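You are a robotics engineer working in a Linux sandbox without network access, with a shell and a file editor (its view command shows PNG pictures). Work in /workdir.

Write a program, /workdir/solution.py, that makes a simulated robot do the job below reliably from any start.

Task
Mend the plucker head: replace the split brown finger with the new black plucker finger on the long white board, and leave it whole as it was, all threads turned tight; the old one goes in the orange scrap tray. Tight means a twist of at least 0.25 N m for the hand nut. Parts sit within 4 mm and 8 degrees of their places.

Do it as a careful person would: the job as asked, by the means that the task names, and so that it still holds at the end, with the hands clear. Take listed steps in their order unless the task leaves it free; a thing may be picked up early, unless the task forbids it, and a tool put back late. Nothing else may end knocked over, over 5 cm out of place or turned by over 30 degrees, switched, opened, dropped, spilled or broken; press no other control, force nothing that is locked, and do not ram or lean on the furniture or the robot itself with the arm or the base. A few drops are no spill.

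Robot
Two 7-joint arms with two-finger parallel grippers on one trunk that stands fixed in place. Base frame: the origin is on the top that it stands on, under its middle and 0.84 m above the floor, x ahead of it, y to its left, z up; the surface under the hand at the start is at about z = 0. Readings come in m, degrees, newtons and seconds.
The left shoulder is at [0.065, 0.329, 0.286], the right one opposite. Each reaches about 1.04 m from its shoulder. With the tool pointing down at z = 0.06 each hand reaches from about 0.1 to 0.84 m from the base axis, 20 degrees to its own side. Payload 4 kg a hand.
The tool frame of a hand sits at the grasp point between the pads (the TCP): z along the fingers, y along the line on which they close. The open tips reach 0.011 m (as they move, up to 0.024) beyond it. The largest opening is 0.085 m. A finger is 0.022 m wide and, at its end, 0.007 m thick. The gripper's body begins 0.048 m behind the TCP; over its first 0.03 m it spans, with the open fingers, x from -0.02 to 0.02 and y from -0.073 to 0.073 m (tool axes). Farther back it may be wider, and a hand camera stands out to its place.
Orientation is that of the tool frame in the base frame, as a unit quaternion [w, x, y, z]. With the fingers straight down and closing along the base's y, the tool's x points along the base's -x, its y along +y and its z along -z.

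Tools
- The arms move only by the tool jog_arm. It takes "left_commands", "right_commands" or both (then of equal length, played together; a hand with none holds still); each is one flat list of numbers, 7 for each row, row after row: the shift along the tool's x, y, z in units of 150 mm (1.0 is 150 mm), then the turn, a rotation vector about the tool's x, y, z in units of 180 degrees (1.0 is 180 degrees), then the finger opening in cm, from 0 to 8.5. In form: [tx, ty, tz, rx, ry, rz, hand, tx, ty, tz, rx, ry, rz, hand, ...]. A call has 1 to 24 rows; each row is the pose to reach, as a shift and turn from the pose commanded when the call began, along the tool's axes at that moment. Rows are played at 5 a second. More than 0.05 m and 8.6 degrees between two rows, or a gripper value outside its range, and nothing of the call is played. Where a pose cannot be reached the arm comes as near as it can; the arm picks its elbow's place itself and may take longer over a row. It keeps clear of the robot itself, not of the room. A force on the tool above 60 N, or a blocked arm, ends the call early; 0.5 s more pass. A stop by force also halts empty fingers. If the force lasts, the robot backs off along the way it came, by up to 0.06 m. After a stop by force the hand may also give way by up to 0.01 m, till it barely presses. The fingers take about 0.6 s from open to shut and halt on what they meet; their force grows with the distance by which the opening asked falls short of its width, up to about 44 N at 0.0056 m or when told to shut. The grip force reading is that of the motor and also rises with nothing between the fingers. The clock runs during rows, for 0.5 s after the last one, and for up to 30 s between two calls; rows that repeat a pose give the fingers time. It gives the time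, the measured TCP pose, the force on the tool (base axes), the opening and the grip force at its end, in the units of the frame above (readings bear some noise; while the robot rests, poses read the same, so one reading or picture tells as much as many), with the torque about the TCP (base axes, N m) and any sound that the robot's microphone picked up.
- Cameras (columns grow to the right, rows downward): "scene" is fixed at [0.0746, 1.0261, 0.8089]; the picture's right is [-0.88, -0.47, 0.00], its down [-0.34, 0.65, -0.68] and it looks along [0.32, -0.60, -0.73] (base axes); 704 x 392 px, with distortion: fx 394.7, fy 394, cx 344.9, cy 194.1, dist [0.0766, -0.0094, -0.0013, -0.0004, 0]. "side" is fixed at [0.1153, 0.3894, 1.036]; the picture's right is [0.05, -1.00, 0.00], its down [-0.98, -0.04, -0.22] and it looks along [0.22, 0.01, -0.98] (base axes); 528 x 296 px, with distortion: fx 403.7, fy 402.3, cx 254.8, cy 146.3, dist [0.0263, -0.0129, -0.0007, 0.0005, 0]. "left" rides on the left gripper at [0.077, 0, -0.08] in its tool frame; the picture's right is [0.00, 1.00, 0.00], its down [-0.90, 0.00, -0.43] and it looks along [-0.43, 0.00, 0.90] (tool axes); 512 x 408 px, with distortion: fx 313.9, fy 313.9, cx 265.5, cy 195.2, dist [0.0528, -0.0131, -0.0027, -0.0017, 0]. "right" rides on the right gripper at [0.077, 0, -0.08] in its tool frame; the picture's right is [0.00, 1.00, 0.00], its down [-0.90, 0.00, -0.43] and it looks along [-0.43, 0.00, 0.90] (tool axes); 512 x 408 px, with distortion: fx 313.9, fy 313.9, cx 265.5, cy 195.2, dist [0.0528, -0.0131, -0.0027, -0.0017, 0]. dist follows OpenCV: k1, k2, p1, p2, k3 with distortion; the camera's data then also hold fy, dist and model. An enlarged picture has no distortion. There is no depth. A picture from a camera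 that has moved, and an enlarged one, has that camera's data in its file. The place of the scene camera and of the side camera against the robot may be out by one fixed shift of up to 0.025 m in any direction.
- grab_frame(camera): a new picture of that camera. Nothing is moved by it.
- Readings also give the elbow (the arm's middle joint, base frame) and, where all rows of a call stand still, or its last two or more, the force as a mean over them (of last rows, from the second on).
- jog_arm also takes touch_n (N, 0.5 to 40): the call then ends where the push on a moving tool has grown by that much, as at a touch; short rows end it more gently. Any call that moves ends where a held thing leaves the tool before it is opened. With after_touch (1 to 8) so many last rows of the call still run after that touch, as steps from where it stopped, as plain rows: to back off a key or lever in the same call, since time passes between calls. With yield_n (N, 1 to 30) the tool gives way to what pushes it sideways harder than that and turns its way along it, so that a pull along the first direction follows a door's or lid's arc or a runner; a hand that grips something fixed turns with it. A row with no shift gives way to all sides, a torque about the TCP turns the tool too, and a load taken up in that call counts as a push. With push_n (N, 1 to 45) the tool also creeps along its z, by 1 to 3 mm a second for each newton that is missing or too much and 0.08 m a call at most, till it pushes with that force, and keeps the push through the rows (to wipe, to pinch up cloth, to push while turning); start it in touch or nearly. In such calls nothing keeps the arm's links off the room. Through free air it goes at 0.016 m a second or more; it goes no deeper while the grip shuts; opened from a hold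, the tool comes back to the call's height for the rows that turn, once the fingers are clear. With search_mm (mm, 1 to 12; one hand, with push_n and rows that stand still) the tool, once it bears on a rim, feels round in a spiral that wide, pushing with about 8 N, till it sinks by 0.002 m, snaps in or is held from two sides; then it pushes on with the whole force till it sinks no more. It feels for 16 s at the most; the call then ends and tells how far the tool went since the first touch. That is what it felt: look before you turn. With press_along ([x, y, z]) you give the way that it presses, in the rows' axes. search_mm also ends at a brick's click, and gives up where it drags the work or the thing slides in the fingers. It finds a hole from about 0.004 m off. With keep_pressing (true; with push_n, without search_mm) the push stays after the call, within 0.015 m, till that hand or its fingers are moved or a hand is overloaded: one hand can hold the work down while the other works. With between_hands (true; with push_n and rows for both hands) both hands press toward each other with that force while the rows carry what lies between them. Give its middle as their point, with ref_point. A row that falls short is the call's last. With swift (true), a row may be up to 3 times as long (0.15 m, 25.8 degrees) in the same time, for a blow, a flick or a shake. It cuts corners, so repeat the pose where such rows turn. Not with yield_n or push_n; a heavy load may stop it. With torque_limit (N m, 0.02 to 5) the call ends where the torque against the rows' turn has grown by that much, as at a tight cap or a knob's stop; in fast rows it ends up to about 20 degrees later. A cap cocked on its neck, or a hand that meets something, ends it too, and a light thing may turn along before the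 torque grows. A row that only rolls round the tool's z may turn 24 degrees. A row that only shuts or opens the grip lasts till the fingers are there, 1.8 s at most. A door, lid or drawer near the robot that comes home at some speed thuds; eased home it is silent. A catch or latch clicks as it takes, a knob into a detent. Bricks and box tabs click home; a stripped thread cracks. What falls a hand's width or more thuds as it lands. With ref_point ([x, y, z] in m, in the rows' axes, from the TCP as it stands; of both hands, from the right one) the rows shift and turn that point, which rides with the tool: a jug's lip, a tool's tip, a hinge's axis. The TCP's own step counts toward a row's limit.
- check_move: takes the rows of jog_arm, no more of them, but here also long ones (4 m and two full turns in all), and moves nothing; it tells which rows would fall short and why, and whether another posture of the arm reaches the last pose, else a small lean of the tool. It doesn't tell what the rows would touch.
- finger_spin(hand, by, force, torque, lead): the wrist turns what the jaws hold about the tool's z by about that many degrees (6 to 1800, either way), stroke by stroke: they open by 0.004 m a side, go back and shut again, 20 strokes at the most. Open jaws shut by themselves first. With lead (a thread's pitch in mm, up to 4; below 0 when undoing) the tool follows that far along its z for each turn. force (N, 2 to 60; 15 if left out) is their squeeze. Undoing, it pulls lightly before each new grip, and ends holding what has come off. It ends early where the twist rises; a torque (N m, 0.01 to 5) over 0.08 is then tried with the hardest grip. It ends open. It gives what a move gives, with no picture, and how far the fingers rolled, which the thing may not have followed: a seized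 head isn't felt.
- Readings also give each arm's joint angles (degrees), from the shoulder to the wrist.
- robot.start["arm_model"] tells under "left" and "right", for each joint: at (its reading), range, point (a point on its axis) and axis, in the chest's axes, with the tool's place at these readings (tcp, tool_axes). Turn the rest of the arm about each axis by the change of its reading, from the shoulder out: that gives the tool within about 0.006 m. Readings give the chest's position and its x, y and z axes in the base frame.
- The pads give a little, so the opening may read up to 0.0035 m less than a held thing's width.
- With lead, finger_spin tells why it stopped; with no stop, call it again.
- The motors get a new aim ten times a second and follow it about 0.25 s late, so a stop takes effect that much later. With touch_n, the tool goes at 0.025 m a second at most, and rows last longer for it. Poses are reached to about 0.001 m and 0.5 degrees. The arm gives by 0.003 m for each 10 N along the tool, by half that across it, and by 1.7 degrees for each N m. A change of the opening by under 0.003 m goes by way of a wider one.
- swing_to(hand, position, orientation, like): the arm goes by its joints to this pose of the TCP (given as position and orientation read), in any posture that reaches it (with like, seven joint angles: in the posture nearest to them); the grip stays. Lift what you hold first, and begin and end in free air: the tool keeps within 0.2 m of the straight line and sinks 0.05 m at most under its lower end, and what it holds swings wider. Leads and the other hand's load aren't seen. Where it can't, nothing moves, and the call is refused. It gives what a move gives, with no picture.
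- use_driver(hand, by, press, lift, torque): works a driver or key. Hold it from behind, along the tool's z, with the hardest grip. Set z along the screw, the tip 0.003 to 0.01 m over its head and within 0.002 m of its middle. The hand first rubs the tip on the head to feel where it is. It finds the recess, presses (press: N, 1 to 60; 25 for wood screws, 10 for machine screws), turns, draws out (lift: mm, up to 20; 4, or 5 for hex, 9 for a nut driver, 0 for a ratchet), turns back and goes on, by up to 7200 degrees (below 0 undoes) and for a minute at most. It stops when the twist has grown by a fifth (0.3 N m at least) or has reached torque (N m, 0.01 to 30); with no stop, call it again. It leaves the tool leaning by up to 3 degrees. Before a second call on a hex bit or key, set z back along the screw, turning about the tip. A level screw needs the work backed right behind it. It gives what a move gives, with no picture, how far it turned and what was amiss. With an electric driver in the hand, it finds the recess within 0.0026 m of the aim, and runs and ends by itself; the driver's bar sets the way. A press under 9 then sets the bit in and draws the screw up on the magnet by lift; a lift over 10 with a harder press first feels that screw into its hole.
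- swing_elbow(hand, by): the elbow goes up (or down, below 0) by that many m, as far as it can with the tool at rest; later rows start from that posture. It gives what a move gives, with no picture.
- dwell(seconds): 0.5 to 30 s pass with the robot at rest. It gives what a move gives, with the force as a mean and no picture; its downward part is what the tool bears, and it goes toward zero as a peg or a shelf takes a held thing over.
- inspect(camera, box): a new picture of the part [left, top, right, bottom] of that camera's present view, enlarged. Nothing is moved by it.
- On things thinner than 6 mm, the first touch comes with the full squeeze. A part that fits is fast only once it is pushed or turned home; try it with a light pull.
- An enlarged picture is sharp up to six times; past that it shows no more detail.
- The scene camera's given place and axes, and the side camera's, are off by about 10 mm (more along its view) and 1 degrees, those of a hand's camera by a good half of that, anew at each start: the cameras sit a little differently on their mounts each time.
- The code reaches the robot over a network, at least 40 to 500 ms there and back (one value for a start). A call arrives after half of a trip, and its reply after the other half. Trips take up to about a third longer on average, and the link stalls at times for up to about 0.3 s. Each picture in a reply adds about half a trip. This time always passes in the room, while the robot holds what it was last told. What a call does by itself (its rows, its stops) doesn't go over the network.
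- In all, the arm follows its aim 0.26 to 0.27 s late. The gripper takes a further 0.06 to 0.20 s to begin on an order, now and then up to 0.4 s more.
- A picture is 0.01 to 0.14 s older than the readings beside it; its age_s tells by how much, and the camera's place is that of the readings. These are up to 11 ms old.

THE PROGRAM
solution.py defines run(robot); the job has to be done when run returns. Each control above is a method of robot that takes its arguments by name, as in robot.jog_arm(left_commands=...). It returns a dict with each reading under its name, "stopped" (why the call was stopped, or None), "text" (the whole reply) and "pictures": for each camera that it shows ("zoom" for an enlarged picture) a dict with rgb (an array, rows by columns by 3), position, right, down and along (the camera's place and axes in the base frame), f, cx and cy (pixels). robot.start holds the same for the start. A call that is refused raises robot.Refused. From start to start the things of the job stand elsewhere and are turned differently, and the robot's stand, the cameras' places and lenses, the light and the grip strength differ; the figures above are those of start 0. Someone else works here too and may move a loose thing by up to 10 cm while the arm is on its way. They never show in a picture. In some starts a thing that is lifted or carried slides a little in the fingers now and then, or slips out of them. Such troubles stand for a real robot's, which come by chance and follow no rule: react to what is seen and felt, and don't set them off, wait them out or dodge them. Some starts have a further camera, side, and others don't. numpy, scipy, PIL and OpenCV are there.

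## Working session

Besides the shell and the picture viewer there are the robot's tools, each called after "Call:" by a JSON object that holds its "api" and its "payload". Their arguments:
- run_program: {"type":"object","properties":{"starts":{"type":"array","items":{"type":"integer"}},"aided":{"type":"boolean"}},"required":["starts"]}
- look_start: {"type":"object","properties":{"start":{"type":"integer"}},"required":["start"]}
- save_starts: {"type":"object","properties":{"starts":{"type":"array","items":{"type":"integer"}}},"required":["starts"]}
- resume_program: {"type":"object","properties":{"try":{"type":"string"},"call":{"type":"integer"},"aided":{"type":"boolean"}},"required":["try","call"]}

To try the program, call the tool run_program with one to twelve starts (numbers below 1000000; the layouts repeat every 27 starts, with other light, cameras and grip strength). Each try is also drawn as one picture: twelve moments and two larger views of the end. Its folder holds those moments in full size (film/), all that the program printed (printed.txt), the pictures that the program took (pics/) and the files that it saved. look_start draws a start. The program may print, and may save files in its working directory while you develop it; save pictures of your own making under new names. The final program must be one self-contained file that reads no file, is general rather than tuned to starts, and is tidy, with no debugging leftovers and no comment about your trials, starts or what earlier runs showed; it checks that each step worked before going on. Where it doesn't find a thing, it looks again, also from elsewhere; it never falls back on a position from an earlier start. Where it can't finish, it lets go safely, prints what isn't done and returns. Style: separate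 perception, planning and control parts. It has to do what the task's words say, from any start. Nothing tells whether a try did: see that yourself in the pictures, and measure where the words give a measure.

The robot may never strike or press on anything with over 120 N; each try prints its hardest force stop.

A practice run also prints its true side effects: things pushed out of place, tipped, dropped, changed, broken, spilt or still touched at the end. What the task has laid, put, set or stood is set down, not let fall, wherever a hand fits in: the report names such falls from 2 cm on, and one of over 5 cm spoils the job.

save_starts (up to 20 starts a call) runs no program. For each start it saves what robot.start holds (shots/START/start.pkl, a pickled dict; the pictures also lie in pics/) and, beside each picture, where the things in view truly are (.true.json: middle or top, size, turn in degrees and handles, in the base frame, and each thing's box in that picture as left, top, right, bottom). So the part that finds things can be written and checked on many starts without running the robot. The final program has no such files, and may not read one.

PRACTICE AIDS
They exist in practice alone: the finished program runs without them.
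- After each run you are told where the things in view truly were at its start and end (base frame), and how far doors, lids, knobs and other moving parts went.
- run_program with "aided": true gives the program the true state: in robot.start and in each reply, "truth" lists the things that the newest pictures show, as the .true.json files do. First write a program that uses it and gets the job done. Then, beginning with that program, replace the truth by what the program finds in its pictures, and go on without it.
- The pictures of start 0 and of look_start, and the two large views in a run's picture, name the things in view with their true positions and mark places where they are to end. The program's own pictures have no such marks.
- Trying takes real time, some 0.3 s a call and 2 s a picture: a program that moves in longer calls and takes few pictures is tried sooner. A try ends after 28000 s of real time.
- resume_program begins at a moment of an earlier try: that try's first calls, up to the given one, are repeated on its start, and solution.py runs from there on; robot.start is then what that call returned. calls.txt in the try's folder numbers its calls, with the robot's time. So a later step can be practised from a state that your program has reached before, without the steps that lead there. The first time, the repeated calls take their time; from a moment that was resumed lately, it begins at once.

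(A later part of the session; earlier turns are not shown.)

```bash
cd /workdir && grep -v 'LOOK' runs/031_start315/log.txt | cut -c1-220 | sed -n 1,260p | grep -n -A60 'move_part' | head -150
```

```text
36: > move_part new finger aside
37-  = grasping  new finger [<[300.  190.   49.8] t0.0>0 s158>, <[260.  180.   49.8] t0.0>0 s158>, <[290.  150.   49.8] t0.0>0 s158> ..8] 60 -> None (2.1s)
38-  = grasping  new finger [<[310.  550.   25.3] t98.0>150 s-30>, <[280.  550.   25.3] t98.0>120 s-60>, <[280.  550.   25.3] t98.0>150 s-30> ..30] 180 -> [ 532.4  182.1   28.5    7.4  -31.1 -166.6] (2.3s)
39-  > grasp new finger [ 532.4  182.1   28.5    7.4  -31.1 -166.6]
40-   #31 jog_arm 1  t 68.4 [477.4 242.8 134.2  -5.7 -18.9 -16.7] w 0.0286 F [0.7, 0.0, 1.0] J [ 20  20  13 126 -25  17  30] 
41-   #32 jog_arm 22  t 73.5 [ 531.7  182.    70.4    7.3  -31.3 -166.9] w 0.0286 F [-0.3, -0.7, -0.9] J [ 58  41  38 124  44  -3  90] 
42-   #34 jog_arm 11 {'touch_n': 3} t 76.9 [ 531.6  182.1   28.8    7.3  -31.4 -166.6] w 0.0286 F [0.3, -0.1, -0.3] J [ 59  49  41 124  37 -10  94] 
43-   #35 jog_arm 1  t 77.8 [ 532.1  182.7   28.     7.2  -31.3 -166.6] w 0.0286 F [0.4, -0.3, 0.4] J [ 59  49  41 124  37 -11  94] 
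44-   #36 jog_arm 1  t 78.8 [ 531.2  182.1   28.6    7.7  -31.  -166.7] w 0.0286 F [-1.1, 0.7, 0.1] J [ 59  49  40 124  37  -9  94] 
45-   #37 jog_arm 1  t 79.7 [ 532.9  182.    28.9    7.2  -31.3 -166.6] w 0.0286 F [0.4, 0.8, 0.7] J [ 59  49  41 124  37 -10  94] 
46-   #38 jog_arm 1  t 81.0 [ 532.7  181.8   29.     7.1  -31.  -166.6] w 0.0177 F [0.3, -0.7, 1.4] J [ 58  49  40 124  37 -10  94] 
47-  > lift 0.0080
48-   #39 jog_arm 3 {'touch_n': 10} t 82.4 [ 533.   181.9   36.1    7.1  -31.  -166.6] w 0.0177 F [0.2, -0.1, -0.5] J [ 58  47  40 124  38  -8  94] 
49-   #40 jog_arm 2  t 83.5 [ 532.3  182.9   84.5    7.1  -31.  -166.6] w 0.0177 F [1.7, 0.4, 0.4] J [ 55  38  35 123  41   1  95] 
50-   = check_grip new finger <[ 5.   0.  18.4] t50.2>180 s0> v14 -> None (0.5s)
51-     TRUE [([0.537, 0.184, 0.067], 95, -144.0)] was <[537.7 184.1  66.2] t98.0>13 s-167> now None
52-  > set_down [<[310.  550.   25.3] t98.0>150 s-30>, <[280.  550.   25.3] t98.0>120 s-60>, <[280.  550.   25.3] t98.0>150 s-30> ..30]
53-   > bring [<[310.  550.   25.3] t98.0>150 s-30>, <[280.  550.   25.3] t98.0>120 s-60>, <[280.  550.   25.3] t98.0>150 s-30> ..30]
54-    > get_ready 
55-     #42 jog_arm 2  t 85.3 [ 532.3  182.1  140.2    7.1  -31.  -166.6] w 0.0177 F [0.5, 0.5, 0.5] J [ 49  28  26 120  42  14  99] 
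56-     #43 jog_arm 3  t 86.7 [ 472.9  182.9  221.3    7.   -31.  -166.7] w 0.0177 F [0.1, -0.5, -0.4] J [ 53  11  21 122  39  30 102] 
57-     #44 swing_to   t 89.5 [ 448.2  286.9  232.4    8.5  -24.2 -104.8] w 0.0177 F [-0.5, -0.3, 0.8] J [ 34   4  17 125  26  34  68] 
58-     #45 swing_to   t 92.2 [403.6 358.9 246.4   6.9 -20.8 -44.9] w 0.0177 F [-0.6, -0.1, -1.0] J [ 11  -4   9 127  14  37  33] 
59-     #46 swing_to   t 94.8 [357.9 400.2 262.7   5.3 -21.4  13.3] w 0.0177 F [0.2, 0.3, -0.1] J [-14 -12   0 130   0  40   0] 
60-    #47 jog_arm 13  t 98.2 [281.3 545.2 262.3  27.3  15.8 -59.7] w 0.0177 F [0.7, -0.1, 0.3] J [-12   7   2 117  32  69  59] 
61-    #48 jog_arm 5  t 99.9 [285.3 544.4  95.5  27.7  15.9 -60.2] w 0.0177 F [0.1, 0.6, 0.0] J [ -9  29   6 130  47  40  33] 
62-    = check_grip new finger <[ 5.   0.  18.4] t50.2>180 s0> v15 -> <[ 5.6  0.1 16.9] t50.2>180 s0> (0.5s)
63-      TRUE [([0.282, 0.549, 0.079], 94, -38.0)] was <[282.5 549.2  77.2] t97.8>120 s-62> now <[283.1 548.   78.1] t97.8>120 s-62>
64-    #50 jog_arm 1  t 101.5 [282.1 545.9  97.1  28.   15.5 -60.1] w 0.0177 F [-0.7, 0.2, 0.4] J [ -9  29   6 131  48  39  32] 
65-    #51 jog_arm 1  t 102.4 [281.6 546.4  95.9  27.2  15.5 -60.1] w 0.0177 F [-0.1, 0.4, 0.1] J [-10  29   6 131  47  39  34] 
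66-   #52 jog_arm 20 {'touch_n': 3} t 106.2 [280.  547.6  43.   27.2  15.5 -60.1] w 0.0177 F [-0.3, 0.3, 0.9] J [ -7  38  11 133  55  29  22] stopped in row 15 (left hand): the force on the tool changed by as much as was as
67-   > release
68-    #53 jog_arm 1  t 107.5 [281.3 547.6  42.9  27.2  15.5 -60.1] w 0.0289 F [-0.7, -0.1, -0.7] J [ -7  38  11 133  55  29  23] 
69-    #54 jog_arm 2  t 108.7 [280.2 547.   85.   27.2  15.4 -60.2] w 0.0289 F [-0.5, 0.0, 0.3] J [-10  30   7 132  49  37  31] 
70- > take_stock
71-  > look_over_bench
72-   > get_ready
73-    #55 jog_arm 2  t 109.8 [280.7 547.1 141.3  27.2  15.4 -60.2] w 0.0289 F [1.2, -0.1, -0.5] J [-12  21   4 129  42  47  42] 
74-    #56 jog_arm 3  t 112.0 [232.6 547.1 219.2  27.2  15.5 -60.1] w 0.0289 F [0.1, -0.3, -0.2] J [-14   5   3 129  36  58  55] 
75-    #57 swing_to   t 116.4 [366.3 328.4 262.8   0.3 -22.    0. ] w 0.0289 F [0.1, 0.1, 0.5] J [ -2 -12  -2 130   0  40   0] 
76-   #58 jog_arm 1  t 117.9 [366.  328.9 262.9   0.2 -22.    0. ] w 0.0853 F [-0.1, 0.7, -0.9] J [ -2 -12  -2 130   0  40   0] 
77-   #59 jog_arm 6  t 119.9 [310.7 130.8 271.6  -5.7 -23.3 -12.9] w 0.0853 F [0.1, 0.6, -0.5] J [  4 -11 -40 126   7  42 -36] 
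78-   #61 jog_arm 6  t 122.3 [312.1 327.9 273.2  -0.  -24.2  -0.2] w 0.0853 F [0.2, 0.5, -0.6] J [  5 -24   2 135   3  44  -3] 
79-   #63 jog_arm 6  t 124.8 [311.6 518.3 272.    5.5 -23.4  13.1] w 0.0853 F [0.8, -0.1, 0.4] J [  4 -17  43 129   1  42  26] 
80-   #65 jog_arm 6  t 128.6 [315.5 721.8 274.3   8.6 -22.3  20.9] w 0.0853 F [-0.7, 0.3, -0.1] J [-16  22  71 105 -48  64  84] 
81-  = find_tray [v16, v17, v18 ..4] 0.0148 -> tray [340.9 769.8] 64 (0.2s)
82-  > check_head
83-   > get_ready
84-    #67 swing_to   t 133.0 [382.5 497.9 244.1  -5.6 -17.2  15.2] w 0.0853 F [0.1, -0.6, -0.3] J [ -8   5  36 118 -24  52  42] 
85-    #68 swing_to   t 136.0 [365.6 328.2 262.4  -0.1 -21.9   0.2] w 0.0853 F [1.1, -0.1, 0.1] J [  0 -12   0 130   0  40   0] 
86-   #69 jog_arm 3  t 137.3 [356.5 263.2 237.6   0.5  -8.    0. ] w 0.0853 F [-0.3, -0.2, -0.9] J [  4  -1 -11 122   3  51 -17] 
87-   #71 jog_arm 4  t 140.1 [358.1 387.4 235.1  -0.4  -8.   -0.1] w 0.0853 F [0.7, 0.2, -1.2] J [ -9  -1   4 123  -3  51  15] 
88-   = find_hub [v20, v21] <[370.2 330.1  14.8] t0.0>0 s158> True -> <[369.9 330.5  14.8] t0.0>0 s158> (0.6s)
89-     TRUE [([0.37, 0.33, 0.061], 0, -90.0)]
90-   = odd_sockets [v20, v21] <[369.9 330.5  14.8] t0.0>0 s158> True -> [0] (0.1s)
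91-   = find_part finger plate [v20, v21] <[369.9 330.5  69.8] t0.0>0 s158> 0.6200 -> [<[369.8 330.2  70. ] t0.0>0 s157>] (1.4s)
92-     TRUE [([0.37, 0.33, 0.069], 0, -90.0)] match [np.float64(0.96)]
93-   = find_part hand nut [v20, v21] <[369.9 330.5 104.3] t0.0>0 s158> 0.6200 -> [<[369.9 330.1 104.9] t0.0>0 s0>] (0.1s)
94-     TRUE [([0.37, 0.33, 0.1], 0, -90.0)] match [np.float64(0.94)]
95-  > locate new finger [v16, v17, v18 ..4]
96-   #73 jog_arm 7  t 143.6 [301.1 496.8 158.2   5.5  -5.9  44.9] w 0.0853 F [0.5, -0.4, -0.7] J [-20   6  15 134  -1  32 -10] 
--
105: > move_part new finger aside
106-  = grasping  new finger [<[280.  460.   49.8] t0.0>0 s158>, <[320.  470.   49.8] t0.0>0 s158>, <[210.  530.   49.8] t0.0>0 s158> ..8] 60 -> [271.4 572.5  41.8 -52.3 -21.7 -61. ] (0.3s)
107-  > grasp new finger [271.4 572.5  41.8 -52.3 -21.7 -61. ]
108-   #81 jog_arm 1  t 158.0 [229.4 568.9 155.3   5.7  -5.7  44.9] w 0.0275 F [1.2, -0.2, 0.8] J [-37   7  22 134  -8  32  20] 
109-   #82 jog_arm 18  t 162.3 [271.4 571.8  84.9 -52.2 -21.9 -61.2] w 0.0275 F [-0.4, -1.0, 0.1] J [-88  56 -18  96 -19  76 146] 
110-   #84 jog_arm 11 {'touch_n': 3} t 165.7 [271.4 571.4  42.9 -52.3 -21.9 -61.1] w 0.0275 F [-0.5, 0.3, -0.5] J [-88  61 -17  96 -18  72 147] 
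111-   #85 jog_arm 1  t 166.6 [270.8 572.2  41.7 -52.3 -21.9 -61.1] w 0.0275 F [-0.2, 0.6, 0.8] J [-88  62 -17  96 -18  72 147] 
112-   #86 jog_arm 1  t 167.9 [270.8 572.2  41.9 -52.4 -21.7 -60.9] w 0.0157 F [0.1, -1.4, 0.7] J [-88  62 -17  95 -18  72 147] 
113-  > lift 0.0080
114-   #87 jog_arm 2 {'touch_n': 10} t 169.1 [271.5 573.   49.8 -52.3 -21.8 -60.9] w 0.0157 F [-0.4, 0.1, 0.0] J [-88  61 -17  95 -18  73 147] 
115-   #88 jog_arm 1  t 170.0 [271.3 573.2  81.3 -52.2 -21.7 -60.8] w 0.0157 F [1.2, -0.4, -0.7] J [-88  57 -18  96 -19  76 145] 
116-   = check_grip new finger <[ 2.5  0.  23.4] t155.1>-180 s-163> v27 -> <[ 2.8 -0.7 23.7] t155.1>-180 s-163> (0.1s)
117-     TRUE [([0.279, 0.554, 0.064], 98, -8.0)] was <[279.6 554.   70.4] t81.3>115 s67> now <[280.4 554.   70.4] t81.3>115 s67>
118-  > set_down [<[280.  460.   49.8] t0.0>0 s158>, <[320.  470.   49.8] t0.0>0 s158>, <[210.  530.   49.8] t0.0>0 s158> ..8]
119-   > bring [<[280.  460.   49.8] t0.0>0 s158>, <[320.  470.   49.8] t0.0>0 s158>, <[210.  530.   49.8] t0.0>0 s158> ..8]
120-    #90 jog_arm 1  t 172.3 [270.5 574.8 112.9 -52.2 -21.7 -60.9] w 0.0157 F [0.5, 0.2, -0.3] J [-89  53 -19  96 -19  79 144] 
121-    #91 jog_arm 20  t 177.1 [284.  464.9 115.9 -22.8   9.3  67.8] w 0.0157 F [0.8, 1.1, -0.1] J [-26  29  23 119 -21  60  -4] 
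122-    = check_grip new finger <[ 2.8 -0.7 23.7] t155.1>-180 s-163> v28 -> <[ 2.9 -0.9 23.6] t155.1>-180 s-163> (0.1s)
123-      TRUE [([0.279, 0.453, 0.092], 17, -130.0)] was <[280.6 458.3  93.2] t0.3>-124 s-127> now <[280.4 458.5  93.3] t0.3>-124 s-127>
124-    #93 jog_arm 1  t 178.6 [283.3 466.3 115.8 -23.2   9.7  67.8] w 0.0157 F [-0.4, 0.1, 0.0] J [-27  29  23 118 -21  61  -4] 
125-   #94 jog_arm 18 {'touch_n': 3} t 181.9 [282.9 466.5  73.2 -23.2   9.7  67.8] w 0.0157 F [0.6, -0.1, 1.4] J [-28  35  21 120 -24  54   0] stopped in row 13 (left hand): the force on the tool changed by as much as was as
126-   > release
127-    #95 jog_arm 1  t 183.1 [282.9 466.4  73.1 -23.2   9.8  67.6] w 0.0264 F [0.3, -0.3, 0.8] J [-28  35  21 120 -24  54   0] 
128-    #96 jog_arm 2  t 184.2 [283.7 467.9 130.9 -23.1   9.5  67.7] w 0.0264 F [0.1, -0.1, 0.2] J [-26  27  23 117 -20  64  -5] 
129- > take_stock
130-  > look_over_bench
131-   > get_ready
132-    #97 jog_arm 1  t 185.1 [282.9 467.  140.2 -23.2   9.7  67.8] w 0.0264 F [0.7, 0.3, -0.6] J [-26  26  23 117 -19  65  -6] 
133-    #98 jog_arm 3  t 186.5 [258.5 466.7 219.4 -23.1   9.5  67.7] w 0.0264 F [0.9, 0.7, 0.4] J [-26  16  26 113 -14  77 -10] 
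134-    #99 swing_to   t 189.3 [365.4 328.2 262.9   0.1 -22.    0.1] w 0.0264 F [1.4, -1.4, -1.2] J [  0 -12   0 130   0  40  -1] 
135-   #100 jog_arm 1  t 190.8 [366.2 328.7 262.9   0.1 -22.   -0.1] w 0.0854 F [-0.9, -0.6, -0.3] J [  0 -12   0 130   0  40   0] 
136-   #101 jog_arm 6  t 193.0 [310.4 131.6 273.1  -5.3 -23.4 -13. ] w 0.0854 F [-0.5, -0.3, -0.1] J [  6 -11 -38 126   9  43 -37] 
137-   #103 jog_arm 6  t 196.1 [313.4 325.  271.7  -0.3 -23.7  -0.1] w 0.0854 F [0.2, -0.5, -0.3] J [  5 -23   2 135   3  44  -4] 
138-   #105 jog_arm 6  t 198.5 [310.1 522.  273.7   5.5 -23.8  13.4] w 0.0854 F [-0.2, 0.5, -0.3] J [  5 -17  44 128   2  42  26] 
139-   #107 jog_arm 6  t 201.7 [316.6 718.9 272.6   8.4 -22.3  20.9] w 0.0854 F [-0.6, -0.4, 0.1] J [ 62 -20 118 106   4  46  38] 
140-  = find_tray [v29, v30, v31 ..4] 0.0148 -> tray [341.2 768.8] 63 (0.0s)
141-  > check_head
142-   > get_ready
143-    #109 swing_to   t 204.6 [309.8 643.5 282.9   7.1 -24.8  25.6] w 0.0854 F [-0.6, 0.1, 0.3] J [ 36 -18  89 116   2  44  28] 
144-    #110 swing_to   t 206.8 [289.8 570.1 267.8   6.5 -22.4  29.8] w 0.0854 F [-0.5, 0.3, -0.1] J [ 10 -16  59 126   1  43  19] 
145-    #111 swing_to   t 209.1 [355.  455.8 276.4   3.5 -23.4  14.8] w 0.0854 F [-0.9, -0.1, -0.6] J [  4 -14  29 128   0  41  10] 
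146-    #112 swing_to   t 211.3 [366.5 327.7 262.5   0.  -22.    0.2] w 0.0854 F [0.0, -0.4, 0.0] J [  1 -12   0 130   0  40  -1] 
147-   #113 jog_arm 3  t 212.7 [354.6 265.  238.3   0.2  -8.   -0.1] w 0.0854 F [-1.1, 0.3, 0.7] J [  5  -1 -10 122   3  51 -16] 
148-   #115 jog_arm 4  t 214.6 [356.6 388.6 235.7  -0.2  -7.9   0.5] w 0.0854 F [0.0, 0.1, 0.5] J [ -8  -1   5 123  -2  51  14] 
149-   = find_hub [v33, v34] <[369.9 330.5  14.8] t0.0>0 s158> True -> <[370.6 330.3  14.8] t0.0>0 s157> (0.3s)
150-     TRUE [([0.37, 0.33, 0.061], 0, -90.0)]
151-   = odd_sockets [v33, v34] <[370.6 330.3  14.8] t0.0>0 s157> True -> [0] (0.1s)
152-   = find_part finger plate [v33, v34] <[370.6 330.3  69.8] t0.0>0 s157> 0.6200 -> [<[370.5 330.1  70.2] t0.0>0 s157>] (0.8s)
153-     TRUE [([0.37, 0.33, 0.069], 0, -90.0)] match [np.float64(0.97)]
154-   = find_part hand nut [v33, v34] <[370.6 330.3 104.3] t0.0>0 s157> 0.6200 -> [<[370.2 330.2 104.6] t0.0>0 s-6>] (0.1s)
155-     TRUE [([0.37, 0.33, 0.1], 0, -90.0)] match [np.float64(0.94)]
156-  > locate new finger [v29, v30, v31 ..4]
157-   #117 jog_arm 5  t 217.7 [289.4 398.1 182.4   4.1  -7.2  30.3] w 0.0854 F [-1.1, 0.3, 0.9] J [-10  -4   3 138   4  38 -20] 
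158-   #119 jog_arm 4  t 219.7 [236.6 489.8 181.7   4.   -7.   30.1] w 0.0854 F [-0.2, -0.6, -0.3] J [-21  -5  23 139   0  38  13] 
159-   = find_part new finger [v35, v36] <[279.2 460.   50.7] t0.3>39 s-127> 0.6200 -> [<[257.1 423.   22.7] t98.0>-119 s61>] (3.4s)
160-     TRUE [([0.257, 0.424, 0.025], 98, 101.0)] match [np.float64(0.79)]
161-   #121 jog_arm 4  t 225.3 [294.6 379.9 153.5  -3.4   7.6  24.9] w 0.0854 F [-0.4, 0.0, 0.0] J [ -7  11   8 129  -4  49  -7] 
162-   #123 jog_arm 3  t 227.8 [251.8 473.1 155.4  -3.4   7.5  24.9] w 0.0854 F [0.2, -0.9, 0.5] J [-21  10  16 129  -1  49  13] 
163-   = find_part new finger [v37, v38] <[257.1 423.   22.7] t98.0>-119 s61> 0.6200 -> [<[256.8 423.4  23.6] t98.0>-120 s60>] (13.2s)
164-     TRUE [([0.257, 0.424, 0.025], 98, 101.0)] match [np.float64(0.7)]
165- > locate new finger
--
170: > move_part new finger aside
171-  = grasping  new finger [<[330.  500.   49.8] t0.0>0 s157>, <[290.  520.   49.8] t0.0>0 s157>, <[330.  540.   49.8] t0.0>0 s157> ..8] 60 -> None (0.2s)
172-  = grasping  new finger [<[350.  560.   25.3] t98.0>150 s-30>, <[240.  600.   25.3] t98.0>120 s-60>, <[310.  570.   25.3] t98.0>150 s-30> ..30] 180 -> [255.8 421.6  41.3 -10.4   5.9  60.3] (5.0s)
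173-  > grasp new finger [255.8 421.6  41.3 -10.4   5.9  60.3]
174-   #129 jog_arm 1  t 258.1 [249.6 473.3 156.   -3.5   7.4  24.8] w 0.0282 F [0.1, 0.0, -0.1] J [-22  10  16 129  -2  49  14] 
175-   #130 jog_arm 6  t 260.0 [256.9 422.1  84.3 -10.4   5.9  60.3] w 0.0282 F [-0.3, -0.3, 0.7] J [-20  22  17 137 -19  35  -7] 
176-   #131 jog_arm 1  t 260.9 [256.5 421.1  84.1 -10.2   5.7  60.3] w 0.0282 F [0.3, 0.2, -0.5] J [-20  21  17 137 -20  35  -7] 
177-   #132 jog_arm 1  t 261.9 [255.7 420.5  85.4 -10.2   5.7  60.3] w 0.0282 F [-0.4, -0.3, -0.2] J [-20  21  17 137 -19  35  -7] 
178-   #133 jog_arm 1  t 262.8 [254.9 421.2  83.  -10.6   6.2  60.2] w 0.0282 F [-0.7, -0.9, -0.2] J [-20  22  17 137 -20  35  -7] 
179-   #135 jog_arm 11 {'touch_n': 3} t 266.2 [255.4 421.6  41.6 -10.6   6.2  60.2] w 0.0282 F [-0.1, 0.2, -0.1] J [-24  30  12 139 -26  26   0] 
180-   #136 jog_arm 1  t 267.5 [256.1 420.7  41.5 -10.6   6.2  60.2] w 0.0168 F [0.1, 0.6, 0.0] J [-24  30  12 139 -26  26  -1] 
181-  > lift 0.0080
182-   #137 jog_arm 2 {'touch_n': 10} t 268.7 [256.1 420.9  49.7 -10.7   6.1  60.2] w 0.0168 F [0.7, -0.5, -0.3] J [-23  28  13 139 -25  27  -2] 
183-   #138 jog_arm 1  t 269.8 [254.1 421.4  83.8 -10.6   6.2  60.2] w 0.0168 F [0.1, -0.3, -0.2] J [-20  22  17 137 -20  35  -7] 
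184-   = check_grip new finger <[ 6.4  0.  16. ] t69.7>180 s0> v42 -> <[ 6.   0.  15.3] t69.7>180 s0> (0.3s)
185-     TRUE [([0.256, 0.424, 0.067], 98, 118.0)] was <[255.5 423.9  66.8] t98.0>-120 s60> now <[255.4 423.7  67.6] t98.0>-120 s60>
186-  > set_down [<[350.  560.   25.3] t98.0>150 s-30>, <[240.  600.   25.3] t98.0>120 s-60>, <[310.  570.   25.3] t98.0>150 s-30> ..30]
187-   > bring [<[350.  560.   25.3] t98.0>150 s-30>, <[240.  600.   25.3] t98.0>120 s-60>, <[310.  570.   25.3] t98.0>150 s-30> ..30]
188-    #140 jog_arm 18  t 274.8 [239.6 602.6  83.8  10.7   5.9 -60.2] w 0.0168 F [0.2, -0.5, -0.3] J [-45  24   2 131  28  24  80] 
189-    = check_grip new finger <[ 6.   0.  15.3] t69.7>180 s0> v43 -> <[ 6.1 -0.  15.1] t69.7>180 s0> (0.2s)
190-      TRUE [([0.242, 0.6, 0.067], 98, -3.0)] was <[241.  600.3  67.6] t98.1>120 s-59> now <[241.  600.2  67.8] t98.1>120 s-59>
191-    #142 jog_arm 1  t 276.3 [238.3 602.6  83.7  10.7   5.9 -60. ] w 0.0168 F [0.6, 0.0, -0.7] J [-45  24   2 132  28  24  80] 
192-   #143 jog_arm 17 {'touch_n': 3} t 279.6 [239.4 601.3  41.3  10.7   5.9 -60.1] w 0.0168 F [-0.7, 0.2, 1.2] J [-40  31   8 134  33  14  75] stopped in row 13 (left hand): the force on the tool changed by as much as was a
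193-   > release
194-    #144 jog_arm 1  t 281.3 [238.8 602.   41.2  10.7   5.9 -60.1] w 0.0279 F [0.2, 0.7, 0.0] J [-40  31   8 134  33  14  75] 
195-    #145 jog_arm 2  t 282.4 [240.4 602.1  84.   10.8   5.8 -60.1] w 0.0279 F [-0.3, 0.0, 0.4] J [-45  24   1 131  29  24  80] 
```

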